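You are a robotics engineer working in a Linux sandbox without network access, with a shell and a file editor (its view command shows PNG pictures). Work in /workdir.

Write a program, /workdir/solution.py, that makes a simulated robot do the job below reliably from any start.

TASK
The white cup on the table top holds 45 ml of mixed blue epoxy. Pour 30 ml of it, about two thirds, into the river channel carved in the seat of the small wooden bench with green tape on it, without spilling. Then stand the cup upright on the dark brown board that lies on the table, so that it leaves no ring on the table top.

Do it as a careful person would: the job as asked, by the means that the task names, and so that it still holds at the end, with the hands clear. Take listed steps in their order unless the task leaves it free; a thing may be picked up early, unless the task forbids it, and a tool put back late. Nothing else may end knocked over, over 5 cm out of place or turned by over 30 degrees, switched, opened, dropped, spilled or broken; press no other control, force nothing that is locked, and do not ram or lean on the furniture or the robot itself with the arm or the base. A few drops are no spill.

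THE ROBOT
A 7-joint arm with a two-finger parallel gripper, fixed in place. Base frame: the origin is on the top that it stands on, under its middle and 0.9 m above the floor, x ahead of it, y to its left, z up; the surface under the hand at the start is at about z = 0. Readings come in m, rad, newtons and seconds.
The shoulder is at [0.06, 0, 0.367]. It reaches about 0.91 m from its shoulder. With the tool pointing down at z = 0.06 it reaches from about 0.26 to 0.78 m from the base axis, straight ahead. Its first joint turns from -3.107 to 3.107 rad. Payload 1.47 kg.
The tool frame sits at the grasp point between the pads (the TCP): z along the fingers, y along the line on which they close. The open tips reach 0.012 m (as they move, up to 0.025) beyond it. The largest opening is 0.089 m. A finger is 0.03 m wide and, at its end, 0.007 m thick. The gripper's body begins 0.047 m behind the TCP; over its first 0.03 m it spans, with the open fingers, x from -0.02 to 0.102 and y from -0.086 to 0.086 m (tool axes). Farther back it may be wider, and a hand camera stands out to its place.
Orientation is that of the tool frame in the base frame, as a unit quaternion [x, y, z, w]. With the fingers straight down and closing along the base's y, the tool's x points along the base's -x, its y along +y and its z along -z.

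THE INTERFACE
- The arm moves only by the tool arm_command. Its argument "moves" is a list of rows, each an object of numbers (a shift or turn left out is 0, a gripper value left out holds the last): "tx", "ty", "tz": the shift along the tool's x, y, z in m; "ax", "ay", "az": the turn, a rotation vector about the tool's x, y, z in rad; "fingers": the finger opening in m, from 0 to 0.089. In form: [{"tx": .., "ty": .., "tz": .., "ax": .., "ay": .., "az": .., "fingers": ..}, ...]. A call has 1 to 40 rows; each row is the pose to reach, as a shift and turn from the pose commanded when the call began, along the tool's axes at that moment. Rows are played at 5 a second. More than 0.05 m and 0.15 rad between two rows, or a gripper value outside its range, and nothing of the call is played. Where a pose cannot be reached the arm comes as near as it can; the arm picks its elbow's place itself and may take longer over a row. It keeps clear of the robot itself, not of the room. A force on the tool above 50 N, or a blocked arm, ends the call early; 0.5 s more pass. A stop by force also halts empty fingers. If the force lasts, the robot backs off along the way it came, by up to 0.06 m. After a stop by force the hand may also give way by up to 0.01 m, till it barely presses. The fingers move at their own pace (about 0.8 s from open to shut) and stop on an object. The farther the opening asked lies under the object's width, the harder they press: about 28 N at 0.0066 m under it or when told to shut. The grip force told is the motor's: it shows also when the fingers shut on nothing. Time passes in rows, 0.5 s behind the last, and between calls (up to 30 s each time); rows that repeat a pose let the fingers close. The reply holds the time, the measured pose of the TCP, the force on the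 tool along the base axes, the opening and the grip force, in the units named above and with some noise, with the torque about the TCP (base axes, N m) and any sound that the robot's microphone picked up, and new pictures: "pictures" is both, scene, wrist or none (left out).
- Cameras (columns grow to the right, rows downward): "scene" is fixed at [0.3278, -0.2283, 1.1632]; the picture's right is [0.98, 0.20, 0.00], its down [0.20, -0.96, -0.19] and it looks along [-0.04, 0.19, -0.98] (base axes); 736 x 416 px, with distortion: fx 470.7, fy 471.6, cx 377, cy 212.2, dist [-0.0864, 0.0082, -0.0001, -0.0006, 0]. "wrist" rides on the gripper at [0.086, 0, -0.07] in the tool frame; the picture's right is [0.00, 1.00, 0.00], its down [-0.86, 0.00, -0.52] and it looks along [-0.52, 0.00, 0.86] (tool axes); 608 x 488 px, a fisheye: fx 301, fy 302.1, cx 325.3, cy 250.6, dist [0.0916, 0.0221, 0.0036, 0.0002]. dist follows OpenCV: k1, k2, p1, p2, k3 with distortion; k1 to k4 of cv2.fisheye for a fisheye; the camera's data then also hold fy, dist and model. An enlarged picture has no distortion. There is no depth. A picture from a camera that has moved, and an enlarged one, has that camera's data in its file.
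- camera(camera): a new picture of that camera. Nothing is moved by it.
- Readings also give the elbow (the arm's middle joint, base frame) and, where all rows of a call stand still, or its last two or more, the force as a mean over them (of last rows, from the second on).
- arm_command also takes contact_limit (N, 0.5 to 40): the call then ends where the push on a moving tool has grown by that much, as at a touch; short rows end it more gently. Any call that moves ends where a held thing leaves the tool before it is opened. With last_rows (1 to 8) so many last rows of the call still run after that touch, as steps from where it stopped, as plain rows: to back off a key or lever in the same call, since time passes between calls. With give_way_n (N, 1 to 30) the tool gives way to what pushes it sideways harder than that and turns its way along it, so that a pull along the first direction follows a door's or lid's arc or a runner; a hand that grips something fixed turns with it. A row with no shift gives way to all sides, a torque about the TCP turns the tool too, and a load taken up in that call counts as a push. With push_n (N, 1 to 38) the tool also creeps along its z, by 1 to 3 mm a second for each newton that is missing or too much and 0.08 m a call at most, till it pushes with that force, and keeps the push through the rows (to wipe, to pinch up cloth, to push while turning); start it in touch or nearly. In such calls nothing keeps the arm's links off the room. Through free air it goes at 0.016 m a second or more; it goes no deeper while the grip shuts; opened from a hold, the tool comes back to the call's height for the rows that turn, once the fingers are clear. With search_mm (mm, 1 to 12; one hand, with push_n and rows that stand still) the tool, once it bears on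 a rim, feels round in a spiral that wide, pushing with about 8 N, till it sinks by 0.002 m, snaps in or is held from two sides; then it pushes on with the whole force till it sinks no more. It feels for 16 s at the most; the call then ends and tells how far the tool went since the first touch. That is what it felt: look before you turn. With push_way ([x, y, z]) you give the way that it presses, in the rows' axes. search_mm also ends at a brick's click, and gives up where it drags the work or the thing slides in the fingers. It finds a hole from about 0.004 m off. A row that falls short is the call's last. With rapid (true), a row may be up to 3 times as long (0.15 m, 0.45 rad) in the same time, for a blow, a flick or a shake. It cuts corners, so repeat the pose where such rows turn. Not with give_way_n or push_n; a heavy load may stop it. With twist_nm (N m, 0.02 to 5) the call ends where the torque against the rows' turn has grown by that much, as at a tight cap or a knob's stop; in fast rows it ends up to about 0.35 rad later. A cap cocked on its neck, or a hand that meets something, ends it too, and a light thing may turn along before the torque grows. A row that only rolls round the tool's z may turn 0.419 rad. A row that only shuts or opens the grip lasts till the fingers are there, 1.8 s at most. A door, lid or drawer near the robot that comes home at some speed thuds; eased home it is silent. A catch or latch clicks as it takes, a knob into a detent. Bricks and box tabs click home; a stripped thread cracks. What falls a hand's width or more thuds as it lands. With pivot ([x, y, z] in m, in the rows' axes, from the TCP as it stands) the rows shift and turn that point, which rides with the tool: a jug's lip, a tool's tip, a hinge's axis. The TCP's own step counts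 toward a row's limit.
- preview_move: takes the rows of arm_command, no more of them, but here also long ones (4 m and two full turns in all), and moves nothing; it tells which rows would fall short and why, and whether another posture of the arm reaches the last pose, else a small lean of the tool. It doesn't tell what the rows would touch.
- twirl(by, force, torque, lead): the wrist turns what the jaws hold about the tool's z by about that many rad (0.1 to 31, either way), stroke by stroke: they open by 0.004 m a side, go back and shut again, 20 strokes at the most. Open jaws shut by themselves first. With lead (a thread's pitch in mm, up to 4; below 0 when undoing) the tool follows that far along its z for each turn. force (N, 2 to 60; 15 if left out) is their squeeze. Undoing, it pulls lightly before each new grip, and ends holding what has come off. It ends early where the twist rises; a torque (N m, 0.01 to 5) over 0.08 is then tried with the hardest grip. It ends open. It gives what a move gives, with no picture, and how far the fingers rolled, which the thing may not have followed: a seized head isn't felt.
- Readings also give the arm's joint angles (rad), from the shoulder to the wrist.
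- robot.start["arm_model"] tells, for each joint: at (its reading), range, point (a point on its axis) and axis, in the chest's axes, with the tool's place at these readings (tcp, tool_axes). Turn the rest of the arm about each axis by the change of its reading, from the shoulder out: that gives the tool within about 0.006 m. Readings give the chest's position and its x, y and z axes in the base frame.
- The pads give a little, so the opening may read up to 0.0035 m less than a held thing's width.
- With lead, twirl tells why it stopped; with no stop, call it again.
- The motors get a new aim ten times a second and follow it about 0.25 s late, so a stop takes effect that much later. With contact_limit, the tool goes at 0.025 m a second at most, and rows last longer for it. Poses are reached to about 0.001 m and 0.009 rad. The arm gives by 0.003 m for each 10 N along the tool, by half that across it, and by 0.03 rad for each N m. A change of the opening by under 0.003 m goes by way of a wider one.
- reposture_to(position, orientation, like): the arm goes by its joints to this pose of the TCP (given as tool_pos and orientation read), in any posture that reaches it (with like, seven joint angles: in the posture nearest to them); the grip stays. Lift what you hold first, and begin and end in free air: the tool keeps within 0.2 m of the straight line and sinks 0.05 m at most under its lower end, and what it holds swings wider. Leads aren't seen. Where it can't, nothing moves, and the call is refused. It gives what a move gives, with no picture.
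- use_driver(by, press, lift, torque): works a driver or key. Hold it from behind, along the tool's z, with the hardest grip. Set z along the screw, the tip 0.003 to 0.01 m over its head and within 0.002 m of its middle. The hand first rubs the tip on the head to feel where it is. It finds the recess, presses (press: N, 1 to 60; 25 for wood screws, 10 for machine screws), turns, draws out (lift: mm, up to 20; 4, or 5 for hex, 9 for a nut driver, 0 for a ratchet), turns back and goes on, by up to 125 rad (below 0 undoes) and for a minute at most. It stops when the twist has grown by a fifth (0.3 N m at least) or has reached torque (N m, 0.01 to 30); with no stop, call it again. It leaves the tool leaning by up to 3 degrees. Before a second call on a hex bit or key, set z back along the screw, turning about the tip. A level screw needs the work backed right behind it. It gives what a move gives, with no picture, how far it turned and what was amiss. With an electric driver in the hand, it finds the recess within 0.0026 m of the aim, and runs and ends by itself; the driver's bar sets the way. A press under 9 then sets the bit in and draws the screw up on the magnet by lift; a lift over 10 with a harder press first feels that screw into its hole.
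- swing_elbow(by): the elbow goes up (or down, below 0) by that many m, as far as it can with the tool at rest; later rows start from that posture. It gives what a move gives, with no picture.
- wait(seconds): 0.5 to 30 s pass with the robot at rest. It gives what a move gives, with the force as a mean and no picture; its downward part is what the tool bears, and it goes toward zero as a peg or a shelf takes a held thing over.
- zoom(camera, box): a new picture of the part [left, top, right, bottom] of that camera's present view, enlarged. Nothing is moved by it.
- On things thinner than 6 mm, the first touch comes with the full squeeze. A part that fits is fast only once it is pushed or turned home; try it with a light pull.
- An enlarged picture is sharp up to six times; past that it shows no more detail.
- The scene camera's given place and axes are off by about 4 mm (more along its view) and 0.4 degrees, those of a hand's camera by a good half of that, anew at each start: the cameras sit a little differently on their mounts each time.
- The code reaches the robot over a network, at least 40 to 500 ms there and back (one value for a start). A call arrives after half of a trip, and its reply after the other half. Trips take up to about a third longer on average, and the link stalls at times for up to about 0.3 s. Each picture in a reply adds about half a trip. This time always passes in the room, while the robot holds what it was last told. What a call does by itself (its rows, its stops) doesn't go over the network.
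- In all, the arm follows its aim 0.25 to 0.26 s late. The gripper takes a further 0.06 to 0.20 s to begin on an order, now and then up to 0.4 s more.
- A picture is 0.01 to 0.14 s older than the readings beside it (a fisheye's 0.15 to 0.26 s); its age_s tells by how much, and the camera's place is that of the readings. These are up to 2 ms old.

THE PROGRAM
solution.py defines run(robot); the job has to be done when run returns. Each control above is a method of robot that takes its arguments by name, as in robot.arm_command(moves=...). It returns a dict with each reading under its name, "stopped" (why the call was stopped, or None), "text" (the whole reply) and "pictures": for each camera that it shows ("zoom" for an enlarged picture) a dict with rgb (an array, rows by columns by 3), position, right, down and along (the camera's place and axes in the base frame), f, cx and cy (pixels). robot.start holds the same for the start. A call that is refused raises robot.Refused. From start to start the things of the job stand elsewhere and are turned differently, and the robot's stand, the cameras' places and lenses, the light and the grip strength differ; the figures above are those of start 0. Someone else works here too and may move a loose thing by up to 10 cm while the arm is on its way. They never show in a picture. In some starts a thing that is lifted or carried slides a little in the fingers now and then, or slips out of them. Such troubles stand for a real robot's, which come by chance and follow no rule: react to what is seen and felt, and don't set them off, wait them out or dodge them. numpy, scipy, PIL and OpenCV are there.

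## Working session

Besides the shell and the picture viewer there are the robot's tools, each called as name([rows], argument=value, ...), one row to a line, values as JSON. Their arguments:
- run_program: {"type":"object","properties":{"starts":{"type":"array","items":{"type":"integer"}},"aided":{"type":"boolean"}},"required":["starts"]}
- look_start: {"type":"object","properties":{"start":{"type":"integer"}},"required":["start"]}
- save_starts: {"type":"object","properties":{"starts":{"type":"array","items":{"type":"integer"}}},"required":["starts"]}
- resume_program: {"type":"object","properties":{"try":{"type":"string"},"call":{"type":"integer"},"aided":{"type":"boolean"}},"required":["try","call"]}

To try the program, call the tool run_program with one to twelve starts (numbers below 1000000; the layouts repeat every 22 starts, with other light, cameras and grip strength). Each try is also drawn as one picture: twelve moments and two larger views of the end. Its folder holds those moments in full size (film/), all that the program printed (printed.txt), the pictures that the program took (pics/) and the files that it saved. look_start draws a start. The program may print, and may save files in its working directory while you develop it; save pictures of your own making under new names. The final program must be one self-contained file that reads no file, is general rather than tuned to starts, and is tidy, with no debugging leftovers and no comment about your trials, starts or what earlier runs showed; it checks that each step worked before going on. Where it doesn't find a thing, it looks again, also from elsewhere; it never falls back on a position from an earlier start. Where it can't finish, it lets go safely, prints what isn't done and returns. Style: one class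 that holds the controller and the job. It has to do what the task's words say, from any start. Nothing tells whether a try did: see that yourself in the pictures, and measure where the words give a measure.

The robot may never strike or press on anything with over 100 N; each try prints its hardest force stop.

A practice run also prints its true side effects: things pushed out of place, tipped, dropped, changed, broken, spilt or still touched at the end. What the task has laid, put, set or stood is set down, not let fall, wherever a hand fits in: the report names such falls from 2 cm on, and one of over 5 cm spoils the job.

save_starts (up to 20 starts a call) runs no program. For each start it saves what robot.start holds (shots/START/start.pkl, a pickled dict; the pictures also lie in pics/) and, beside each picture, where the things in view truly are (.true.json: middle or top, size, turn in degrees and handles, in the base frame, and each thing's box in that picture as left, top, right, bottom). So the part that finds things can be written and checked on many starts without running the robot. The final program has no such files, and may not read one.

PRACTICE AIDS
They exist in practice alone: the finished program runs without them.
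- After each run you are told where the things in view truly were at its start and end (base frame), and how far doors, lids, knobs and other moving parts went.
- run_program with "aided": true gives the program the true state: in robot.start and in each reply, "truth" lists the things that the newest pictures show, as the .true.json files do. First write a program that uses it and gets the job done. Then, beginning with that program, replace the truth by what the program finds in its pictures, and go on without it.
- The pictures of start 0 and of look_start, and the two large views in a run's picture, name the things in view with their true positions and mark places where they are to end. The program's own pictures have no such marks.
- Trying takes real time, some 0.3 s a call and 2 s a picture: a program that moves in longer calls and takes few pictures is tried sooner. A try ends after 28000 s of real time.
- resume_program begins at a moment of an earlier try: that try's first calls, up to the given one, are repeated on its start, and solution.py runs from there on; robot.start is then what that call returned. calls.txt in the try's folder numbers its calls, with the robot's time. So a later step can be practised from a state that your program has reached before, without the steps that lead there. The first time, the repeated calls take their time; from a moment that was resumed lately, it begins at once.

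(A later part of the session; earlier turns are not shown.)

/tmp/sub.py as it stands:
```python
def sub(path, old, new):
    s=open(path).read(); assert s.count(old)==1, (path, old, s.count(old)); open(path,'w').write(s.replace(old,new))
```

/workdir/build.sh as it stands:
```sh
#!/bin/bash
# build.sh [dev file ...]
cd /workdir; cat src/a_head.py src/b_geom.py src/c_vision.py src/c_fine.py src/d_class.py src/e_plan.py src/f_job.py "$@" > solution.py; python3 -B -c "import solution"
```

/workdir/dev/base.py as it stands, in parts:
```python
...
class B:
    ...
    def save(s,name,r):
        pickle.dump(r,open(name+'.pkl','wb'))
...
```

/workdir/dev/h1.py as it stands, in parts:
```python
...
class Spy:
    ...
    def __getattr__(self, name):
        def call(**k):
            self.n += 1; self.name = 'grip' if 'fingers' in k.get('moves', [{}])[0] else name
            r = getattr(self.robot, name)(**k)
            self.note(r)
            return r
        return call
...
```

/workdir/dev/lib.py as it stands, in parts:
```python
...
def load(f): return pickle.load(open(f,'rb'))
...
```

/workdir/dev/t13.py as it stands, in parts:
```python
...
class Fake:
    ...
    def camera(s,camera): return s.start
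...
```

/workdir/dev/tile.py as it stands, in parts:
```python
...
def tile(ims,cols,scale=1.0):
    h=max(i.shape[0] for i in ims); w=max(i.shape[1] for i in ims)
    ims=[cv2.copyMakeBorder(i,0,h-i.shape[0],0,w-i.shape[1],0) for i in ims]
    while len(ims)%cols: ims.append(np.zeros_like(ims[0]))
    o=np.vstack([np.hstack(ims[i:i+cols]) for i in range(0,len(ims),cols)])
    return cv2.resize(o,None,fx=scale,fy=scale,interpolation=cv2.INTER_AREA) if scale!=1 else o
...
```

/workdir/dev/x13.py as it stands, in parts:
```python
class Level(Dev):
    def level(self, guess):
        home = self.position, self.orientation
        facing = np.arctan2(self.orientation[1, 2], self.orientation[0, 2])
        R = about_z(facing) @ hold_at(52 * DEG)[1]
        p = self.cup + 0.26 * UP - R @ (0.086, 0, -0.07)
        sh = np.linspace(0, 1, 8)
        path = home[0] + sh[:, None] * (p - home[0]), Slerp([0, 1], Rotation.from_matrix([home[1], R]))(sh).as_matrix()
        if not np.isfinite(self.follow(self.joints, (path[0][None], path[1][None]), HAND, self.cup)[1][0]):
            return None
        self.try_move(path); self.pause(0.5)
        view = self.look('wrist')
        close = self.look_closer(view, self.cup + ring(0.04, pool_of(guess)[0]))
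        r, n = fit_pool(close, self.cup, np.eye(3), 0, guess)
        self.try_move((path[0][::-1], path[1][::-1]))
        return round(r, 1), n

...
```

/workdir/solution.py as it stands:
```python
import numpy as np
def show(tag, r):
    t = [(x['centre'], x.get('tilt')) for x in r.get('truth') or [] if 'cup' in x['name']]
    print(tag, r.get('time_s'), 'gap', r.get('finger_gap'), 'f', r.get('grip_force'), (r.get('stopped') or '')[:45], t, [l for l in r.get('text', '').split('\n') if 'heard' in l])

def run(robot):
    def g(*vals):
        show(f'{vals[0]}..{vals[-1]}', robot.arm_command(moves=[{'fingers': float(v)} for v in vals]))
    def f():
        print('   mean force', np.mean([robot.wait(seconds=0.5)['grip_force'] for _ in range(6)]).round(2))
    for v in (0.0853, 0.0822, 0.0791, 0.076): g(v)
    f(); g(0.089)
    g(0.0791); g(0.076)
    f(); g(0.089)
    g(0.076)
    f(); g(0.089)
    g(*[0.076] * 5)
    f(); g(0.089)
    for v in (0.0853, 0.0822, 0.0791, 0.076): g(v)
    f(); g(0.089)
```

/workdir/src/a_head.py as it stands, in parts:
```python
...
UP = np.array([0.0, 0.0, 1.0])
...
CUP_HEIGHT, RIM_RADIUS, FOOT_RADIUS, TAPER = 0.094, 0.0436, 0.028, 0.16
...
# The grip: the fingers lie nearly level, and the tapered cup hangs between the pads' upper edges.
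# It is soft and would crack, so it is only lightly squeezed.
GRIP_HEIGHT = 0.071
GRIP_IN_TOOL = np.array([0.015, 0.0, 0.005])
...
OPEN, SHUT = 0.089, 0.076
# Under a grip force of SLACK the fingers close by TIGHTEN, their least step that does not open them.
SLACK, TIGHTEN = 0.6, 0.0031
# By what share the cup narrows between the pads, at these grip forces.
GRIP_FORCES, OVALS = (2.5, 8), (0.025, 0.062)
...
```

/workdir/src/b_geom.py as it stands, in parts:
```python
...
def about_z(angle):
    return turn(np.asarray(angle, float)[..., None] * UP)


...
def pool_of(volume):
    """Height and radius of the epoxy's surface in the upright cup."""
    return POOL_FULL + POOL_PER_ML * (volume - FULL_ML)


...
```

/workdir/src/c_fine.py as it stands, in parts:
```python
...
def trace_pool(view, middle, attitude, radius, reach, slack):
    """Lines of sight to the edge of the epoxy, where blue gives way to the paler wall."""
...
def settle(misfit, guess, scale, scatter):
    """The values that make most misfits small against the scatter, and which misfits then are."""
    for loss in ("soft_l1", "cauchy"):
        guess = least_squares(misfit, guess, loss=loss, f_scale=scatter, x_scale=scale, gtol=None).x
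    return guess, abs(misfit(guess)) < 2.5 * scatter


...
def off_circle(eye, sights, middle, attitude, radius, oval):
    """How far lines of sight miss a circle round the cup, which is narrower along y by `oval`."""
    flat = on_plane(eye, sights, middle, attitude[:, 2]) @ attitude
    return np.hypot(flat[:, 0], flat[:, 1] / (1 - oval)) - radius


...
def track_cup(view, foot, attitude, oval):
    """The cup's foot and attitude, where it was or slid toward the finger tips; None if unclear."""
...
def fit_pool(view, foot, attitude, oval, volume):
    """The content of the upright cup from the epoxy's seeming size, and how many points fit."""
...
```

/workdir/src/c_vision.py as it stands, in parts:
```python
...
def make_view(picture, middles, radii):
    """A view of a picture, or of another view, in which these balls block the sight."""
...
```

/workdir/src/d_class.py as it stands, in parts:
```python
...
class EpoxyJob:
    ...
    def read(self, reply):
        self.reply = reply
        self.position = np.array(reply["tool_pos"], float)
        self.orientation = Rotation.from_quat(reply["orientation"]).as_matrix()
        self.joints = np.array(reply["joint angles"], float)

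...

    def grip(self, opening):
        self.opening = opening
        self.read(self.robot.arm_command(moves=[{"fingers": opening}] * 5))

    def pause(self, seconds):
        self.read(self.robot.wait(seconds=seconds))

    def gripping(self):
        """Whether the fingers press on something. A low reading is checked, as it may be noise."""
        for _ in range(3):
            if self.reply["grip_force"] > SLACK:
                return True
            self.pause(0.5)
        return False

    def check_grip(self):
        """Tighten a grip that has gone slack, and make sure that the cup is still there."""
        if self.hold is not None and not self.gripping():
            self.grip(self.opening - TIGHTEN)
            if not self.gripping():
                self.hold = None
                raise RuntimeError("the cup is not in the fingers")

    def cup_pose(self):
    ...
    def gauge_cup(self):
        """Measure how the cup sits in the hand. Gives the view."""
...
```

```bash
cd /workdir; cat > dev/p2.py <<'EOF'
import numpy as np
def run(robot):
    last = [robot.start['time_s']]
    def g(tag, vals, wiggle=0.0, quiet=False):
        r = robot.arm_command(moves=[{'fingers': float(v), 'tz': wiggle * (1 - 2 * (i % 2))} for i, v in enumerate(vals)])
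        dt, last[0] = r['time_s'] - last[0], r['time_s']
        if not quiet: print(f"{tag}: dt {dt:.1f} gap {r['finger_gap']} f {r['grip_force']}", end=' | ')
    def w():
        r = robot.arm_command(moves=[{}]); last[0] = r['time_s']; print(f"then {r['finger_gap']} f {r['grip_force']}", end=' ')
    for rep in range(2):
        for tag, vals, wig in (('direct', [0.076], 0), ('direct wiggle', [0.076], 0.002), ('ramp1mm', np.linspace(0.088, 0.076, 13), 0),
                               ('ramp1mm wiggle', np.linspace(0.088, 0.076, 13), 0.001), ('ramp4mm', [0.0845, 0.0802, 0.076], 0),
                               ('ramp4mm wiggle', [0.0845, 0.0802, 0.076], 0.001), ('to 60 wiggle', [0.06], 0.002), ('to 50 wiggle', [0.05], 0.002), ('to 40 wiggle', [0.04], 0.002), ('to 20 wiggle', [0.02], 0.002)):
            g(tag, vals, wig); w(); w(); print(); g('', [0.089] * 3, quiet=True)
        for d in (0.001, 0.002, 0.0031, 0.004, 0.005):
            g('pre', [0.076] * 4); g(f'step {d}', [0.076 - d], 0.002); w(); w(); print(); g('', [0.089] * 3, quiet=True)
EOF
cp dev/p2.py solution.py
```

```text
(no output)
```

resume_program(try="038_start100", call=2, aided=true)

```text
start 100: the program ran to its end; ended at 170 s after 130 calls; force stops 0; side effects: none; picture: runs/040_start100/film.png
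truly, at the start (base frame, m): mixing cup middle [0.3, -0.468, 0.047], turned -172.0 degrees; model bench middle [0.55, -0.642, 0.1], turned -136.0 degrees; walnut offcut middle [0.19, -0.624, 0.01], turned 23.0 degrees; rasp disc middle [0.124, -0.205, 0.101], turned to 0.0 degrees (shut 0.0, open 360.0); long tape strip middle [0.469, -0.643, 0.178], turned -136.0 degrees
truly, at the end (base frame, m): mixing cup middle [0.3, -0.468, 0.047], turned -172.0 degrees; model bench middle [0.55, -0.642, 0.1], turned -136.0 degrees; walnut offcut middle [0.19, -0.624, 0.01], turned 23.0 degrees; rasp disc middle [0.124, -0.205, 0.101], turned to 0.0 degrees (shut 0.0, open 360.0); long tape strip middle [0.469, -0.643, 0.178], turned -136.0 degrees; angle grinder middle [0.236, -0.158, 0.043], turned 23.0 degrees; short tape strip middle [0.587, -0.517, 0.183], turned -136.0 degrees; grinder switch middle [0.196, -0.136, 0.037], slid to 0.0 (shut 0.0, open 0.012)
truly, parts that move: rasp disc turns from 0 (shut) to 360 (open) degrees: 0 at the start, 0 to 0 on the way, 0 at the end; grinder switch slides from 0 (shut) to 12 (open) mm: 0 at the start, 0 to 0 on the way, 0 at the end
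61 f 0.0 
direct wiggle: dt 1.3 gap 0.0759 f 0.1 | then 0.0759 f 0.0 then 0.0759 f 0.0 
ramp1mm: dt 3.8 gap 0.0761 f 0.0 | then 0.0761 f 0.1 then 0.0761 f 0.1 
ramp1mm wiggle: dt 3.8 gap 0.0756 f 0.1 | then 0.0756 f 0.1 then 0.0756 f 0.0 
ramp4mm: dt 2.2 gap 0.0757 f 0.0 | then 0.0757 f 0.0 then 0.0757 f 0.0 
ramp4mm wiggle: dt 1.3 gap 0.0756 f 0.1 | then 0.0756 f 0.0 then 0.0756 f 0.0 
to 60 wiggle: dt 0.9 gap 0.0595 f 0.0 | then 0.0595 f 0.1 then 0.0595 f 0.1 
to 50 wiggle: dt 1.4 gap 0.05 f 0.0 | then 0.05 f 0.0 then 0.05 f 0.0 
to 40 wiggle: dt 1.4 gap 0.0406 f 0.0 | then 0.0406 f 0.0 then 0.0406 f 0.0 
to 20 wiggle: dt 1.4 gap 0.0197 f 0.1 | then 0.0197 f 0.1 then 0.0197 f 0.0 
pre: dt 1.8 gap 0.0764 f 0.1 | step 0.001: dt 1.4 gap 0.0754 f 0.0 | then 0.0754 f 0.0 then 0.0754 f 0.1 
pre: dt 1.9 gap 0.0761 f 0.0 | step 0.002: dt 1.3 gap 0.0744 f 0.0 | then 0.0744 f 0.0 then 0.0744 f 0.0 
pre: dt 1.8 gap 0.0761 f 0.2 | step 0.0031: dt 1.3 gap 0.0728 f 0.0 | then 0.0728 f 0.1 then 0.0728 f 0.1 
pre: dt 2.0 gap 0.0762 f 0.0 | step 0.004: dt 1.4 gap 0.0736 f 1.0 | then 0.0725 f 0.0 then 0.0725 f 0.0 
pre: dt 1.8 gap 0.076 f 0.0 | step 0.005: dt 1.4 gap 0.0706 f 0.1 | then 0.0706 f 0.1 then 0.0706 f 0.0 
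direct: dt 1.1 gap 0.076 f 0.1 | then 0.076 f 0.2 then 0.076 f 0.1 
direct wiggle: dt 1.3 gap 0.076 f 0.0 | then 0.076 f 0.0 then 0.076 f 0.1 
ramp1mm: dt 3.7 gap 0.0761 f 0.1 | then 0.0761 f 0.1 then 0.0761 f 0.0 
ramp1mm wiggle: dt 3.9 gap 0.0759 f 0.0 | then 0.0759 f 0.1 then 0.0759 f 0.1 
ramp4mm: dt 1.5 gap 0.076 f 0.0 | then 0.076 f 0.1 then 0.076 f 0.1 
ramp4mm wiggle: dt 1.2 gap 0.0765 f 0.0 | then 0.0765 f 0.1 then 0.0765 f 0.0 
to 60 wiggle: dt 1.3 gap 0.0599 f 0.0 | then 0.0599 f 0.0 then 0.0599 f 0.0 
to 50 wiggle: dt 1.3 gap 0.0499 f 0.1 | then 0.0499 f 0.1 then 0.0499 f 0.1 
to 40 wiggle: dt 1.3 gap 0.0396 f 0.0 | then 0.0396 f 0.0 then 0.0396 f 0.1 
to 20 wiggle: dt 1.3 gap 0.0199 f 0.0 | then 0.0199 f 0.0 then 0.0199 f 0.0 
pre: dt 1.8 gap 0.0759 f 0.0 | step 0.001: dt 1.4 gap 0.0747 f 0.1 | then 0.0747 f 0.1 then 0.0747 f 0.1 
pre: dt 1.8 gap 0.0758 f 0.1 | step 0.002: dt 1.4 gap 0.0744 f 0.1 | then 0.0744 f 0.0 then 0.0744 f 0.1 
pre: dt 1.7 gap 0.0761 f 0.1 | step 0.0031: dt 1.3 gap 0.0726 f 0.0 | then 0.0726 f 0.0 then 0.0726 f 0.1 
pre: dt 1.8 gap 0.0761 f 0.1 | step 0.004: dt 1.3 gap 0.0722 f 0.1 | then 0.0722 f 0.1 then 0.0722 f 0.0 
pre: dt 1.6 gap 0.0758 f 0.0 | step 0.005: dt 1.4 gap 0.071 f 0.0 | then 0.071 f 0.1 then 0.071 f 0.0
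```

```bash
cd /workdir; cat > dev/p3.py <<'EOF'
import numpy as np
def run(robot):
    last = [robot.start['time_s']]
    def g(vals, quiet=False):
        r = robot.arm_command(moves=[{'fingers': float(v)} if v else {} for v in vals])
        dt, last[0] = r['time_s'] - last[0], r['time_s']
        if not quiet: print(f"{vals}: dt {dt:.1f} gap {r['finger_gap']} f {r['grip_force']} {'LEFT' if r['stopped'] else ''} {'crack' if 'crack' in r['text'] else ''}", end=' | ')
    def w():
        rs = [robot.wait(seconds=0.5) for _ in range(3)]; last[0] = rs[-1]['time_s']
        print([(r['finger_gap'], r['grip_force']) for r in rs])
    for vals in [[0.076]] * 8 + [[0.076] * 5] * 4:
        g(vals); w(); g([0.089], True)
EOF
cp dev/p3.py solution.py
```

```text
(no output)
```

resume_program(try="038_start100", call=11)

```text
start 100: the program ran to its end; ended at 101 s after 60 calls; force stops 0; side effects: none; picture: runs/041_start100/film.png
truly, at the start (base frame, m): mixing cup middle [0.3, -0.468, 0.047], turned -172.0 degrees; model bench middle [0.55, -0.642, 0.1], turned -136.0 degrees; walnut offcut middle [0.19, -0.624, 0.01], turned 23.0 degrees; rasp disc middle [0.124, -0.205, 0.101], turned to 0.0 degrees (shut 0.0, open 360.0); long tape strip middle [0.469, -0.643, 0.178], turned -136.0 degrees
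truly, at the end (base frame, m): mixing cup middle [0.299, -0.469, 0.047], turned -172.0 degrees; model bench middle [0.55, -0.642, 0.1], turned -136.0 degrees; walnut offcut middle [0.19, -0.624, 0.01], turned 23.0 degrees; long tape strip middle [0.469, -0.643, 0.178], turned -136.0 degrees; short tape strip middle [0.587, -0.517, 0.183], turned -136.0 degrees; angle grinder middle [0.236, -0.158, 0.043], turned 23.0 degrees; rasp disc middle [0.124, -0.205, 0.101], turned to 0.0 degrees (shut 0.0, open 360.0); grinder switch middle [0.196, -0.136, 0.037], slid to 0.0 (shut 0.0, open 0.012); cam clamp lever middle [-0.003, -0.317, 0.016], turned to 0.0 degrees (shut 0.0, open 90.0)
truly, parts that move: rasp disc turns from 0 (shut) to 360 (open) degrees: 0 at the start, 0 to 0 on the way, 0 at the end; grinder switch slides from 0 (shut) to 12 (open) mm: 0 at the start, 0 to 0 on the way, 0 at the end; cam clamp lever turns from 0 (shut) to 90 (open) degrees: 0 at the start, 0 to 0 on the way, 0 at the end
[0.076]: dt 1.1 gap 0.0763 f 5.6   | [(0.0762, 0.1), (0.0762, 0.4), (0.0762, 0.0)]
[0.076]: dt 1.0 gap 0.076 f 0.1   | [(0.076, 0.1), (0.076, 0.0), (0.076, 0.0)]
[0.076]: dt 1.3 gap 0.0761 f 0.1   | [(0.0761, 0.1), (0.0761, 0.1), (0.0761, 0.0)]
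[0.076]: dt 1.1 gap 0.076 f 0.1   | [(0.076, 0.0), (0.076, 0.0), (0.076, 0.1)]
[0.076]: dt 1.2 gap 0.0759 f 0.1   | [(0.0759, 0.0), (0.0759, 0.2), (0.0759, 0.0)]
[0.076]: dt 1.2 gap 0.0761 f 0.0   | [(0.0761, 0.0), (0.0761, 0.1), (0.0761, 0.1)]
[0.076]: dt 1.0 gap 0.0761 f 0.1   | [(0.0761, 0.1), (0.0761, 0.0), (0.0761, 0.0)]
[0.076]: dt 1.2 gap 0.0758 f 0.0   | [(0.0758, 0.1), (0.0758, 0.1), (0.0758, 0.0)]
[0.076, 0.076, 0.076, 0.076, 0.076]: dt 2.1 gap 0.076 f 0.1   | [(0.076, 0.1), (0.076, 0.1), (0.076, 0.0)]
[0.076, 0.076, 0.076, 0.076, 0.076]: dt 1.9 gap 0.0759 f 0.1   | [(0.0759, 0.1), (0.0759, 0.0), (0.0759, 0.0)]
[0.076, 0.076, 0.076, 0.076, 0.076]: dt 2.0 gap 0.0758 f 0.0   | [(0.0758, 0.1), (0.0758, 0.0), (0.0758, 0.0)]
[0.076, 0.076, 0.076, 0.076, 0.076]: dt 2.1 gap 0.0763 f 0.1   | [(0.0763, 0.0), (0.0763, 0.1), (0.0763, 0.0)]
```

```bash
cd /workdir; sed -i 's/for vals in .*/for vals in [[v] for v in (0.079, 0.0785, 0.0785, 0.078, 0.078, 0.078, 0.0775, 0.0775, 0.0775, 0.077, 0.077, 0.077, 0.0765, 0.0765, 0.076, 0.076)]:/' dev/p3.py; cp dev/p3.py solution.py
```

```text
(no output)
```

resume_program(try="038_start100", call=11)

```text
start 100: the program ran to its end; ended at 121 s after 80 calls; force stops 0; side effects: none; picture: runs/042_start100/film.png
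truly, at the start (base frame, m): mixing cup middle [0.3, -0.468, 0.047], turned -172.0 degrees; model bench middle [0.55, -0.642, 0.1], turned -136.0 degrees; walnut offcut middle [0.19, -0.624, 0.01], turned 23.0 degrees; rasp disc middle [0.124, -0.205, 0.101], turned to 0.0 degrees (shut 0.0, open 360.0); long tape strip middle [0.469, -0.643, 0.178], turned -136.0 degrees
truly, at the end (base frame, m): mixing cup middle [0.297, -0.47, 0.047], turned -171.0 degrees; model bench middle [0.55, -0.642, 0.1], turned -136.0 degrees; walnut offcut middle [0.19, -0.624, 0.01], turned 23.0 degrees; long tape strip middle [0.469, -0.643, 0.178], turned -136.0 degrees; angle grinder middle [0.236, -0.158, 0.043], turned 23.0 degrees; short tape strip middle [0.587, -0.517, 0.183], turned -136.0 degrees; rasp disc middle [0.124, -0.205, 0.101], turned to 0.0 degrees (shut 0.0, open 360.0); grinder switch middle [0.196, -0.136, 0.037], slid to 0.0 (shut 0.0, open 0.012); cam clamp lever middle [-0.003, -0.317, 0.016], turned to 0.0 degrees (shut 0.0, open 90.0)
truly, parts that move: rasp disc turns from 0 (shut) to 360 (open) degrees: 0 at the start, 0 to 0 on the way, 0 at the end; grinder switch slides from 0 (shut) to 12 (open) mm: 0 at the start, 0 to 0 on the way, 0 at the end; cam clamp lever turns from 0 (shut) to 90 (open) degrees: 0 at the start, 0 to 0 on the way, 0 at the end
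[0.079]: dt 1.1 gap 0.0791 f 0.5   | [(0.0791, 0.6), (0.0791, 1.3), (0.0791, 1.1)]
[0.0785]: dt 1.0 gap 0.0792 f 1.0   | [(0.0792, 0.6), (0.0792, 0.7), (0.0792, 0.4)]
[0.0785]: dt 2.0 gap 0.079 f 0.1 LEFT  | [(0.079, 0.1), (0.079, 0.1), (0.079, 0.6)]
[0.078]: dt 1.1 gap 0.0783 f 1.1   | [(0.0782, 0.8), (0.0782, 0.8), (0.0782, 0.9)]
[0.078]: dt 1.2 gap 0.0784 f 0.9   | [(0.0784, 0.2), (0.0784, 0.6), (0.0784, 1.2)]
[0.078]: dt 1.2 gap 0.0782 f 0.5   | [(0.0782, 1.1), (0.0782, 0.4), (0.0782, 0.8)]
[0.0775]: dt 2.0 gap 0.0775 f 0.3 LEFT  | [(0.0775, 0.1), (0.0775, 0.1), (0.0775, 0.3)]
[0.0775]: dt 1.1 gap 0.0776 f 0.3   | [(0.0776, 0.2), (0.0776, 0.1), (0.0776, 0.2)]
[0.0775]: dt 1.0 gap 0.0776 f 0.0   | [(0.0776, 0.0), (0.0776, 0.1), (0.0776, 0.1)]
[0.077]: dt 1.4 gap 0.077 f 1.0   | [(0.0764, 0.3), (0.0764, 0.2), (0.0764, 0.2)]
[0.077]: dt 1.3 gap 0.0774 f 0.3   | [(0.0774, 1.1), (0.0774, 0.9), (0.0774, 1.2)]
[0.077]: dt 1.2 gap 0.0772 f 0.7   | [(0.0772, 1.1), (0.0772, 0.4), (0.0772, 0.1)]
[0.0765]: dt 1.0 gap 0.0772 f 0.8   | [(0.0772, 0.6), (0.0772, 0.4), (0.0772, 0.4)]
[0.0765]: dt 1.1 gap 0.0739 f 18.5   | [(0.0767, 0.2), (0.0767, 0.2), (0.0767, 0.6)]
[0.076]: dt 1.2 gap 0.0757 f 1.1   | [(0.0757, 1.1), (0.0757, 0.3), (0.0757, 0.7)]
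[0.076]: dt 1.1 gap 0.0763 f 1.0   | [(0.0763, 0.6), (0.0763, 0.9), (0.0763, 0.5)]
```

```bash
cd /workdir; cat > dev/p4.py <<'EOF'
import numpy as np, cv2
def run(robot):
    def grey(r): return cv2.cvtColor(r['pictures']['wrist']['rgb'], cv2.COLOR_RGB2GRAY).astype(np.float32)
    series = []
    for v in (0.0785, 0.078, 0.078, 0.0775, 0.0775, 0.077, 0.077, 0.0765, 0.076):
        t0 = robot.arm_command(moves=[{'fingers': 0.089}])['time_s']
        r = robot.arm_command(moves=[{'fingers': v}], pictures='wrist')
        rs = [r] + [robot.camera(camera='wrist') for _ in range(6)]
        e = robot.wait(seconds=0.5)
        series.append([x['pictures']['wrist']['rgb'] for x in rs])
        print(v, f"dt {r['time_s'] - t0:.1f}", r['finger_gap'], r['grip_force'], 'LEFT' if r['stopped'] else '', '|', f"{e['time_s'] - t0:.1f}", e['finger_gap'], e['grip_force'])
    np.save('series.npy', np.array(series)[:, :, 280:])
EOF
cp dev/p4.py solution.py
```

```text
(no output)
```

resume_program(try="038_start100", call=11)

```text
start 100: the program ran to its end; ended at 73 s after 81 calls; force stops 0; side effects: mixing cup is still touched; picture: runs/043_start100/film.png
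truly, at the start (base frame, m): mixing cup middle [0.3, -0.468, 0.047], turned -172.0 degrees; model bench middle [0.55, -0.642, 0.1], turned -136.0 degrees; walnut offcut middle [0.19, -0.624, 0.01], turned 23.0 degrees; rasp disc middle [0.124, -0.205, 0.101], turned to 0.0 degrees (shut 0.0, open 360.0); long tape strip middle [0.469, -0.643, 0.178], turned -136.0 degrees
truly, at the end (base frame, m): mixing cup middle [0.298, -0.469, 0.047], turned -172.0 degrees; model bench middle [0.55, -0.642, 0.1], turned -136.0 degrees; walnut offcut middle [0.19, -0.624, 0.01], turned 23.0 degrees; long tape strip middle [0.469, -0.643, 0.178], turned -136.0 degrees; short tape strip middle [0.587, -0.517, 0.183], turned -136.0 degrees; angle grinder middle [0.236, -0.158, 0.043], turned 23.0 degrees; rasp disc middle [0.124, -0.205, 0.101], turned to 0.0 degrees (shut 0.0, open 360.0); grinder switch middle [0.196, -0.136, 0.037], slid to 0.0 (shut 0.0, open 0.012); cam clamp lever middle [-0.003, -0.317, 0.016], turned to 0.0 degrees (shut 0.0, open 90.0)
truly, parts that move: rasp disc turns from 0 (shut) to 360 (open) degrees: 0 at the start, 0 to 0 on the way, 0 at the end; grinder switch slides from 0 (shut) to 12 (open) mm: 0 at the start, 0 to 0 on the way, 0 at the end; cam clamp lever turns from 0 (shut) to 90 (open) degrees: 0 at the start, 0 to 0 on the way, 0 at the end
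0.0785 dt 1.0 0.077 16.6  | 3.7 0.0791 0.1
0.078 dt 1.3 0.0782 0.0  | 4.0 0.0782 0.2
0.078 dt 1.0 0.078 0.3  | 3.7 0.078 0.3
0.0775 dt 1.1 0.0778 0.4  | 3.9 0.0778 0.2
0.0775 dt 1.1 0.078 0.1  | 3.7 0.078 0.2
0.077 dt 1.1 0.0773 0.6  | 3.7 0.0773 0.6
0.077 dt 1.3 0.0772 0.7  | 3.9 0.0772 0.4
0.0765 dt 2.0 0.0765 0.0 LEFT | 4.6 0.0765 1.0
0.076 dt 1.2 0.0763 1.4  | 3.9 0.0763 1.1
```

```bash
cd /workdir; cat > dev/t47.py <<'EOF'
import numpy as np, cv2, sys
sys.path.insert(0,'dev'); from tile import tile
S=np.load(f'runs/{sys.argv[1]}/series.npy')
G=S.astype(np.float32).mean(-1)
ref=G[1,-1]
boxes=[(80,110,130,160),(510,110,560,160)]
def loc(g,b):
    t=ref[b[1]:b[3],b[0]:b[2]]; w=g[b[1]-20:b[3]+20,b[0]-40:b[2]+40]
    t=cv2.resize(t,None,fx=5,fy=5,interpolation=cv2.INTER_CUBIC); w=cv2.resize(w,None,fx=5,fy=5,interpolation=cv2.INTER_CUBIC)
    return cv2.minMaxLoc(cv2.matchTemplate(w,t,cv2.TM_CCOEFF_NORMED))[3][0]/5-40
for s in G:
    print([f'{loc(g,boxes[1])-loc(g,boxes[0]):.1f}' for g in s])
cv2.imwrite('out/a.png',tile([S[i,j][:,:,::-1].copy() for j in range(5) for i in (0,7)],2))
EOF
python3 dev/t47.py 043_start100; head -12 runs/043_start100/calls.txt; tail -n +12 runs/043_start100/calls.txt | head -12
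```

```text
['2.0', '-11.6', '-4.0', '17.8', '4.0', '0.6', '47.8']
['0.0', '0.0', '0.0', '0.0', '0.0', '0.0', '0.0']
['0.0', '0.0', '0.0', '0.0', '0.0', '0.0', '0.0']
['0.0', '0.0', '0.0', '0.0', '0.0', '0.0', '0.0']
['0.0', '0.0', '0.0', '0.0', '0.0', '0.0', '0.0']
['-1.8', '-2.4', '-2.4', '-2.4', '-2.4', '-2.4', '-2.4']
['-2.4', '-2.4', '-2.4', '-2.4', '-2.4', '-2.4', '-2.4']
['-4.0', '-4.0', '-3.8', '-3.8', '-3.8', '-3.8', '-3.8']
['-5.6', '-6.4', '-6.4', '-6.4', '-6.4', '-6.0', '-6.0']
1 0.1 s camera
2 0.4 s camera
3 9.7 s reposture_to
4 9.9 s camera
5 10.1 s camera
6 16.9 s arm_command
7 17.1 s camera
8 17.8 s zoom
9 25.8 s arm_command
10 25.9 s camera
11 27.9 s arm_command
12 28.8 s arm_command
12 28.8 s arm_command
13 29.8 s arm_command
14 30.1 s camera
15 30.3 s camera
16 30.5 s camera
17 30.8 s camera
18 31.0 s camera
19 31.2 s camera
20 32.5 s wait
21 33.5 s arm_command
22 34.8 s arm_command
23 35.0 s camera
```

View /workdir/out/a.png

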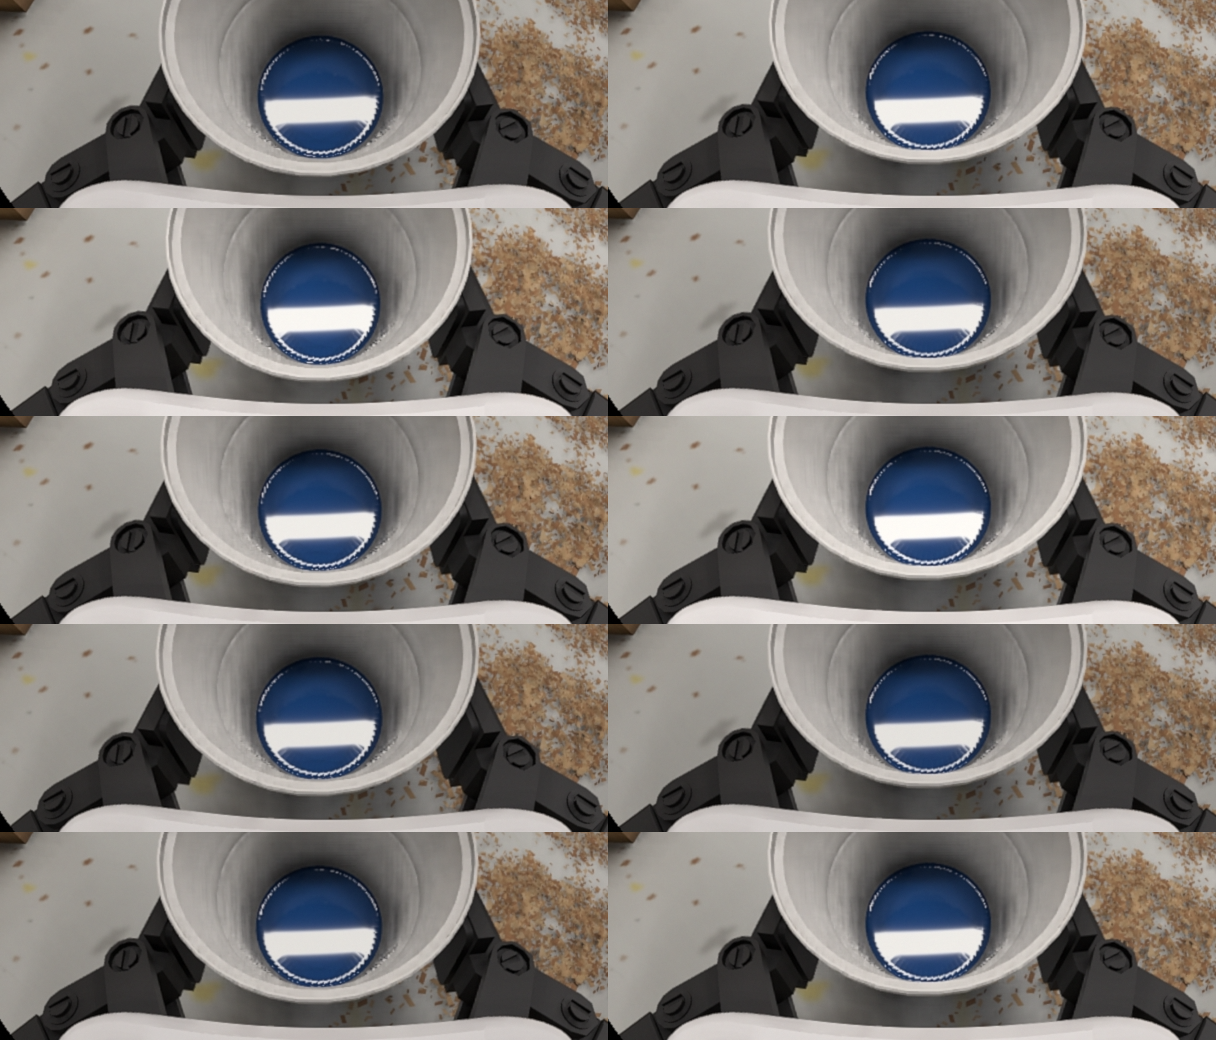

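```bash
cd /workdir; ./build.sh; cat > dev/t48.py <<'EOF'
import sys,glob,pickle,re,numpy as np
sys.path.insert(0,'.')
from solution import *
def load(f):
    d=pickle.load(open(f,'rb')); d['view']=make_view(d['view'],np.array([[9.,9,9]]),np.array([0.01])); return d
def free(view,foot):
    level,radius=pool_of(15)
    s=trace_pool(view,foot+level*UP,np.eye(3),radius,0.008,0.006)
    def mis(x):
        l,r=pool_of(x[2]); return off_circle(view['position'],s,foot+np.r_[x[:2],l],about_z(x[4]),r,x[3])
    face=np.arctan2(view['right'][1],view['right'][0])+np.pi/2
    x,c=settle(lambda y:mis(np.r_[y,face]),np.r_[0,0,15,0],(0.001,0.001,3,0.01),0.00015)
    return x[2],x[3],c.sum()
for run in sorted(sum([glob.glob(f'runs/{a}*') for a in sys.argv[1:]],[])):
    fs=sorted(glob.glob(run+'/v*.pkl'))
    if not fs: continue
    gaps={int(l.split()[0]):float(l.split()[4]) for l in open(run+'/log.txt')}
    raw=[(int(f[-7:-4]),f,pickle.load(open(f,'rb'))) for f in fs]
    out=''
    for i,(n,f,d) in enumerate(raw):
        if d['box'] is None: continue
        if d['hold'] is not None:
            gap=gaps[max(k for k in gaps if k<=n)]
            w=load(raw[i-1][1]); z=load(f)
            out+=f" law {d['volume']:.1f} gap {gap}"
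            for ov in (np.interp(d['force'],(2.5,8),(0.025,0.062)), 1-gap/(2*(FOOT_RADIUS+TAPER*(w['hold'][0]+w['hold'][1]@GRIP_IN_TOOL)[2]))):
                att=w['R']@w['hold'][1].T; foot=w['pos']-att@w['hold'][0]
                p=track_cup(w['view'],foot,att,ov)
                r,c=fit_pool(z['view'],*p,ov,d['volume'])
                out+=f" | ov {ov:.3f} {r:.1f} ({c})"
        elif d['view']['along'][2]<-0.97 and n>40 and n==raw[-1][0]:
            z=load(f); out+='  LEVEL %.1f oval %.3f (%d)'%free(z['view'],d['cup'])
    print(run[5:],out)
EOF
python3 dev/t48.py 033 034 037 038
```

```text
033_start1  law 15.0 gap 0.0769 | ov 0.025 11.6 (90) | ov 0.023 11.4 (89)  LEVEL 10.7 oval -0.000 (120)
033_start17  law 15.0 gap 0.0773 | ov 0.025 12.0 (74) | ov 0.024 11.9 (75)  LEVEL 10.8 oval -0.001 (119)
033_start2  law 15.0 gap 0.0773 | ov 0.025 15.9 (80) | ov 0.007 14.2 (82)  LEVEL 16.9 oval -0.000 (118)
033_start22  law 15.0 gap 0.0768 | ov 0.025 12.2 (87) | ov 0.027 12.4 (86)  LEVEL 9.2 oval 0.001 (110)
033_start3  law 15.0 gap 0.0769 | ov 0.025 15.6 (68) | ov 0.020 15.0 (68)  LEVEL 16.1 oval -0.001 (120)
033_start31  law 15.0 gap 0.0772 | ov 0.026 12.1 (88) | ov 0.019 11.5 (88)  LEVEL 15.3 oval 0.000 (120)
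033_start37  law 15.0 gap 0.0767 | ov 0.025 15.6 (40) | ov 0.032 16.6 (40)
033_start4  law 15.0 gap 0.0773 | ov 0.026 14.6 (85) | ov 0.014 13.6 (86)  LEVEL 15.8 oval -0.001 (114)
033_start5  law 15.0 gap 0.0771 | ov 0.028 15.8 (85) | ov 0.029 15.8 (87)  LEVEL 15.5 oval -0.001 (116)
033_start7  law 15.0 gap 0.077 | ov 0.026 14.0 (82) | ov 0.012 12.7 (79)  LEVEL 15.8 oval -0.001 (120)
034_start11  law 14.4 gap 0.0769 | ov 0.025 15.8 (82) | ov 0.026 15.9 (80)  LEVEL 15.8 oval -0.000 (120)
034_start13  law 14.6 gap 0.0769 | ov 0.025 15.1 (70) | ov 0.021 14.7 (73)  LEVEL 15.5 oval -0.000 (114)
034_start18  law 12.4 gap 0.0774 | ov 0.025 14.6 (80) | ov 0.022 14.3 (81)  LEVEL 16.1 oval -0.000 (118)
034_start19  law 15.9 gap 0.0762 | ov 0.026 15.6 (77) | ov 0.036 16.6 (77)  LEVEL 16.7 oval -0.001 (112)
034_start21  law 15.8 gap 0.0772 | ov 0.027 17.2 (87) | ov 0.025 17.0 (89)  LEVEL 17.4 oval -0.001 (120)
034_start28  law 16.9 gap 0.0765 | ov 0.025 16.5 (72) | ov 0.024 16.3 (72)  LEVEL 15.8 oval -0.001 (119)
034_start30  law 14.7 gap 0.0769 | ov 0.025 14.3 (78) | ov 0.017 13.5 (83)  LEVEL 16.0 oval -0.000 (119)
034_start32  law 15.8 gap 0.0767 | ov 0.025 16.4 (79) | ov 0.024 16.3 (79)  LEVEL 17.6 oval -0.001 (115)
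034_start36  law 21.8 gap 0.0771 | ov 0.025 22.9 (74) | ov 0.015 21.6 (74) law 10.2 gap 0.0771 | ov 0.025 8.9 (42) | ov 0.013 6.6 (43)  LEVEL 9.5 oval -0.000 (116)
034_start37  law 16.2 gap 0.0766 | ov 0.025 17.9 (79) | ov 0.026 18.0 (79)  LEVEL 18.0 oval 0.001 (120)
034_start38  law 14.9 gap 0.0774 | ov 0.026 15.1 (88) | ov 0.017 14.3 (89)  LEVEL 15.9 oval 0.000 (120)
034_start39  law 16.4 gap 0.0771 | ov 0.025 16.5 (88) | ov 0.017 15.9 (88)  LEVEL 17.3 oval -0.001 (107)
037_start100  law 16.8 gap 0.0764 | ov 0.025 13.5 (96) | ov 0.039 14.5 (94)  LEVEL 11.3 oval 0.026 (120)
037_start103  law 13.7 gap 0.0767 | ov 0.025 13.0 (96) | ov 0.030 13.5 (93)  LEVEL 13.0 oval 0.000 (120)
037_start104  law 15.9 gap 0.0766 | ov 0.025 14.9 (36) | ov 0.019 13.6 (36)  LEVEL 17.4 oval 0.000 (119)
038_start100 
038_start102  law 15.4 gap 0.075 | ov 0.054 13.9 (65) | ov 0.059 14.5 (65)  LEVEL 11.4 oval 0.026 (120)
```

```bash
cd /workdir; for d in runs/028_* runs/033_* runs/034_* runs/037_* runs/038_start102; do l=$(grep LEVEL $d/printed.txt | sed 's/np.float64//;s/np.int64//'); t=$(grep -A1 -E "\] tilt (79|80|81)" $d/say.txt | grep -oE "tilt [0-9.]+/[0-9]+" | tr '\n' ' '); s=$(grep -oE "side -?[0-9]+" $d/say.txt|head -1); p=$(grep -oE "pitch [0-9]+" $d/say.txt | head -1); u=$(grep -A1 -E "\] tilt (79|80|81)" $d/say.txt | grep -oE "up \[[^]]*\]" | tail -1); c=$(grep -oE "cam [0-9.]+ \[[^]]*\]" $d/say.txt | tail -1);  echo "${d:5} $l | $t $s $p $u $c"; done; cat dev/x7.py
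```

```text
028_start10 LEVEL ((13.0), (113)) own 13.9 | tilt 79.5/80 tilt 79.4/80 tilt 0.7/1  side 90 pitch 16 up [ 0.96   0.003 -0.281] cam 0.47 [-0.8 -0.6  0.6]
028_start12 LEVEL ((16.3), (119)) own 15.6 | tilt 79.6/80 tilt 79.6/80 tilt 0.4/0  side -90 pitch 16 up [ 0.968  0.003 -0.25 ] cam 0.54 [-1.   1.2  3.1]
028_start14  | tilt 79.6/79 tilt 79.6/79 tilt 0.4/0  side 90 pitch 16 up [ 0.966  0.06  -0.251] cam 0.50 [0.3 3.1 1.7]
028_start16 LEVEL ((17.3), (120)) own 15.6 | tilt 79.7/80 tilt 79.5/80 tilt 0.5/0  side 90 pitch 16 up [ 0.96   0.005 -0.28 ] cam 0.48 [-1.2  0.4  3.4]
028_start17  |   pitch 16  cam 0.50 [ 1.6 -0.1  2. ]
028_start20 LEVEL ((17.8), (115)) own 16.0 | tilt 79.5/79 tilt 79.5/79 tilt 0.6/0  side -90 pitch 16 up [ 0.969  0.018 -0.248] cam 0.46 [0.4 1.8 3.4]
028_start6 LEVEL ((17.8), (119)) own 15.0 | tilt 79.4/80 tilt 79.3/80 tilt 0.7/1  side -90 pitch 16 up [ 0.994  0.    -0.113] cam 0.46 [ 3.1  0.8 -5.7]
028_start8 LEVEL ((15.9), (97)) own 13.8 | tilt 79.8/80 tilt 80.1/80 tilt 0.2/0  side -90 pitch 16 up [ 0.966 -0.015 -0.258] cam 0.53 [0.1 2.5 3.2]
033_start1 LEVEL ((10.7), (119)) own 13.3 | tilt 80.1/81 tilt 80.8/81 tilt 0.3/1  side 90 pitch 16 up [ 0.964  0.009 -0.266] cam 0.48 [-0.4 -0.2  2.9]
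033_start17 LEVEL ((11.1), (119)) own 13.5 | tilt 80.5/80 tilt 80.5/80 tilt 0.2/0  side 90 pitch 16 up [ 0.963  0.003 -0.269] cam 0.46 [ 0.5 -0.1  1.2]
033_start2 LEVEL ((17.0), (118)) own 15.4 | tilt 80.1/80 tilt 80.1/80 tilt 0.8/0  side 90 pitch 16 up [ 0.962  0.008 -0.274] cam 0.55 [-0.4  4.  -0.2]
033_start22 LEVEL ((9.0), (107)) own 13.6 | tilt 80.4/81 tilt 80.4/81 tilt 0.7/0  side 90 pitch 16 up [ 0.966  0.007 -0.259] cam 0.49 [-2.6  3.5  3.3]
033_start3 LEVEL ((16.2), (120)) own 15.3 | tilt 80.3/80 tilt 80.4/80 tilt 0.3/1  side 90 pitch 16 up [ 0.966 -0.006 -0.258] cam 0.41 [ 0.3  0.6 -2.7]
033_start31 LEVEL ((15.3), (120)) own 13.6 | tilt 79.9/80 tilt 80.0/80 tilt 0.9/0  side -90 pitch 16 up [ 0.96   0.014 -0.278] cam 0.47 [0.6 2.2 2.8]
033_start37  | tilt 80.2/81 tilt 80.9/81 tilt 0.6/1  side -90 pitch 16 up [ 0.996 -0.005 -0.093] cam 0.46 [ 3.  -0.5 -0.4]
033_start4 LEVEL ((15.9), (114)) own 14.8 | tilt 80.0/80 tilt 79.8/80 tilt 0.6/0  side -90 pitch 16 up [ 0.96   0.005 -0.279] cam 0.49 [ 2.   3.6 -1.4]
033_start5 LEVEL ((15.5), (118)) own 15.4 | tilt 79.9/80 tilt 80.0/80 tilt 0.7/0  side -90 pitch 16 up [ 0.962  0.011 -0.271] cam 0.50 [-3.   3.6  4.6]
033_start7 LEVEL ((15.9), (120)) own 14.5 | tilt 80.1/81 tilt 80.2/81 tilt 0.9/1  side 90 pitch 16 up [ 0.962 -0.006 -0.272] cam 0.51 [ 2.  -0.2  1. ]
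034_start11 LEVEL ((15.8), (120)) own 15.1 | tilt 79.8/80 tilt 80.1/80 tilt 0.2/0  side -90 pitch 16 up [ 0.961  0.002 -0.276] cam 0.53 [-1.2 -3.   0.6]
034_start13 LEVEL ((15.6), (114)) own 14.8 | tilt 80.0/80 tilt 80.1/80 tilt 0.5/1  side 90 pitch 16 up [ 0.962  0.004 -0.273] cam 0.33 [-1.  -1.2 -2. ]
034_start18 LEVEL ((16.1), (119)) own 13.5 | tilt 79.7/80 tilt 80.9/80 tilt 0.8/1  side -90 pitch 16 up [ 0.96   0.007 -0.28 ] cam 0.48 [-3.4  1.6 -0.8]
034_start19 LEVEL ((16.8), (109)) own 15.8 | tilt 79.7/80 tilt 79.6/80 tilt 0.1/0  side 90 pitch 16 up [ 0.961  0.005 -0.276] cam 0.47 [-0.7 -1.7 -0.4]
034_start21 LEVEL ((17.4), (120)) own 16.5 | tilt 79.5/79 tilt 79.6/79 tilt 1.4/1  side -90 pitch 16 up [ 0.963 -0.003 -0.27 ] cam 0.52 [ 0.8  2.4 -0.2]
034_start28 LEVEL ((16.0), (119)) own 16.7 | tilt 79.6/79 tilt 79.3/79 tilt 1.8/2  side -90 pitch 16 up [ 0.962 -0.005 -0.273] cam 0.46 [0.7 1.9 0.5]
034_start30 LEVEL ((16.0), (120)) own 14.5 | tilt 79.7/80 tilt 80.0/80 tilt 0.4/1  side -90 pitch 16 up [ 0.969 -0.005 -0.247] cam 0.53 [-0.5  0.1  5.4]
034_start32 LEVEL ((17.7), (116)) own 16.1 | tilt 79.6/80 tilt 79.6/80 tilt 0.1/0  side 90 pitch 16 up [ 0.961  0.005 -0.275] cam 0.56 [-0.5  0.5 -1.1]
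034_start36 LEVEL ((9.6), (116)) own 10.2 | tilt 79.6/77 tilt 77.5/77 tilt 79.2/79 tilt 79.3/79 tilt 81.7/82 tilt 81.7/82 tilt 0.3/0  side 90 pitch 16 up [ 0.971  0.083 -0.225] cam 0.50 [ 1.  -0.4  0.8]
034_start37 LEVEL ((17.9), (120)) own 17.1 | tilt 79.4/79 tilt 79.5/79 tilt 2.9/3  side -90 pitch 16 up [ 0.97  -0.019 -0.244] cam 0.46 [ 3.2 -0.3 -0.4]
034_start38 LEVEL ((15.9), (120)) own 15.0 | tilt 79.7/80 tilt 79.9/80 tilt 0.3/0  side 90 pitch 16 up [ 0.959  0.002 -0.284] cam 0.51 [ 3.2  1.4 -0.6]
034_start39 LEVEL ((17.4), (105)) own 16.5 | tilt 79.3/79 tilt 79.4/79 tilt 1.2/1  side 90 pitch 16 up [ 0.96   0.003 -0.28 ] cam 0.44 [ 3.  -5.  -0.2]
037_start100 LEVEL ((8.6), (91)) own 15.1 | tilt 79.5/80 tilt 79.3/80 tilt 0.5/2  side 90 pitch 16 up [ 0.954  0.005 -0.299] cam 0.55 [-4.   1.   4.7]
037_start103 LEVEL ((13.0), (120)) own 13.3 | tilt 80.4/80 tilt 79.9/80 tilt 80.0/80 tilt 0.4/0  side 90 pitch 16 up [ 0.955  0.004 -0.295] cam 0.52 [-3.8 -1.   4.4]
037_start104 LEVEL ((17.4), (119)) own 15.9 | tilt 79.4/80 tilt 79.6/80 tilt 4.2/4  side 90 pitch 16 up [ 0.986  0.07  -0.151] cam 0.53 [ 0.6  0.4 -0.9]
038_start102 LEVEL ((7.8), (101)) own 14.7 | tilt 79.7/80 tilt 79.8/80 tilt 0.7/0  side 90 pitch 16 up [ 0.976  0.011 -0.219] cam 0.48 [-0.7 -0.5  2.5]


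class Weigh(Dev):
    def weigh(self):
        f = []
        for _ in range(16):
            self.pause(30); f.append(self.reply['mean force'][2])
        return np.mean(f)

    def set_down(self, spot):
        w = self.weigh()
        super().set_down(spot)
        z = self.weigh()
        print(f'WEIGH {z - w:.3f} N (zero {z:.3f}) = {45 - (0.557 - (z - w)) / 0.0112:.1f} ml; gauge {self.volume:.1f}')


def run(robot):
    j = Weigh(Spy(robot)); j.run(); j.say('end')
```

```bash
cd /workdir; grep -c unclear runs/0{28,33,34,37,38}*/printed.txt | grep -v ":0"; cat > /tmp/e2.py <<'EOF'
import sys; sys.path.insert(0,'/tmp')
from sub import sub
sub('src/a_head.py', """# Under a grip force of SLACK the fingers close by TIGHTEN, their least step that does not open them.
SLACK, TIGHTEN = 0.6, 0.0031
""", """# Empty fingers read a grip force (N) under this.
NO_FORCE = 0.35
""")
sub('src/a_head.py', """# It is soft and would crack, so it is only lightly squeezed.
""", """# It is soft and would crack, so it is only lightly squeezed. The grip is never changed in the air,
# as a small change of the opening goes by way of a wider one.
""")
sub('src/d_class.py', '''    def grip(self, opening):
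        self.opening = opening
        self.read(self.robot.arm_command(moves=[{"fingers": opening}] * 5))

    def pause(self, seconds):
        self.read(self.robot.wait(seconds=seconds))
''', '''    def pause(self, seconds):
        self.read(self.robot.wait(seconds=seconds))

    def grip(self, opening):
        """Set the fingers, and see that they have come to rest."""
        self.opening = opening
        self.read(self.robot.arm_command(moves=[{"fingers": opening}] * 5))
        for _ in range(5):
            gap = self.reply["finger_gap"]
            self.pause(0.5)
            if abs(self.reply["finger_gap"] - gap) < 0.00015:
                return
''')
sub('src/d_class.py', '''            if self.reply["grip_force"] > SLACK:''', '''            if self.reply["grip_force"] > NO_FORCE:''')
sub('src/d_class.py', '''        """Tighten a grip that has gone slack, and make sure that the cup is still there."""
        if self.hold is not None and not self.gripping():
            self.grip(self.opening - TIGHTEN)
            if not self.gripping():
                self.hold = None
                raise RuntimeError("the cup is not in the fingers")
''', '''        """Make sure that the cup is still in the hand: by feel or, if the grip is slack, by sight."""
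        if self.hold is None or self.gripping():
            return
        before = self.hold[0]
        with suppress(CupUnclear):
            self.gauge_cup()
            if np.linalg.norm(self.hold[0] - before) < 0.025:
                return
        self.hold = None
        raise RuntimeError("the cup is not in the fingers")
''')
EOF
python3 /tmp/e2.py; cat > dev/x15.py <<'EOF'


def free_level(view, foot):
    level, radius = pool_of(15)
    s = trace_pool(view, foot + level * UP, np.eye(3), radius, 0.008, 0.006)
    face = np.arctan2(view['right'][1], view['right'][0]) + np.pi / 2
    def mis(x):
        l, r = pool_of(x[2]); return off_circle(view['position'], s, foot + np.r_[x[:2], l], about_z(face), r, x[3])
    x, c = settle(mis, np.r_[0, 0, 15, 0], (0.001, 0.001, 3, 0.01), 0.00015)
    return f'{x[2]:.1f} oval {x[3]:.3f} ({c.sum()})'
EOF
python3 - <<'EOF'
s=open('/workdir/dev/x13.py').read()
s=s.replace("r, n = fit_pool(close, self.cup, np.eye(3), 0, guess)","r = free_level(close, self.cup)").replace("return round(r, 1), n","return r")
open('/workdir/dev/x13.py','w').write(open('/workdir/dev/x15.py').read()+s)
EOF
printf '\n\nSHUT = 0.0797\n' > dev/x15.py; ./build.sh dev/h1.py dev/x13.py dev/x15.py; grep -n "TIGHTEN\|SLACK" solution.py
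```

```text
runs/028_start14/printed.txt:7
```

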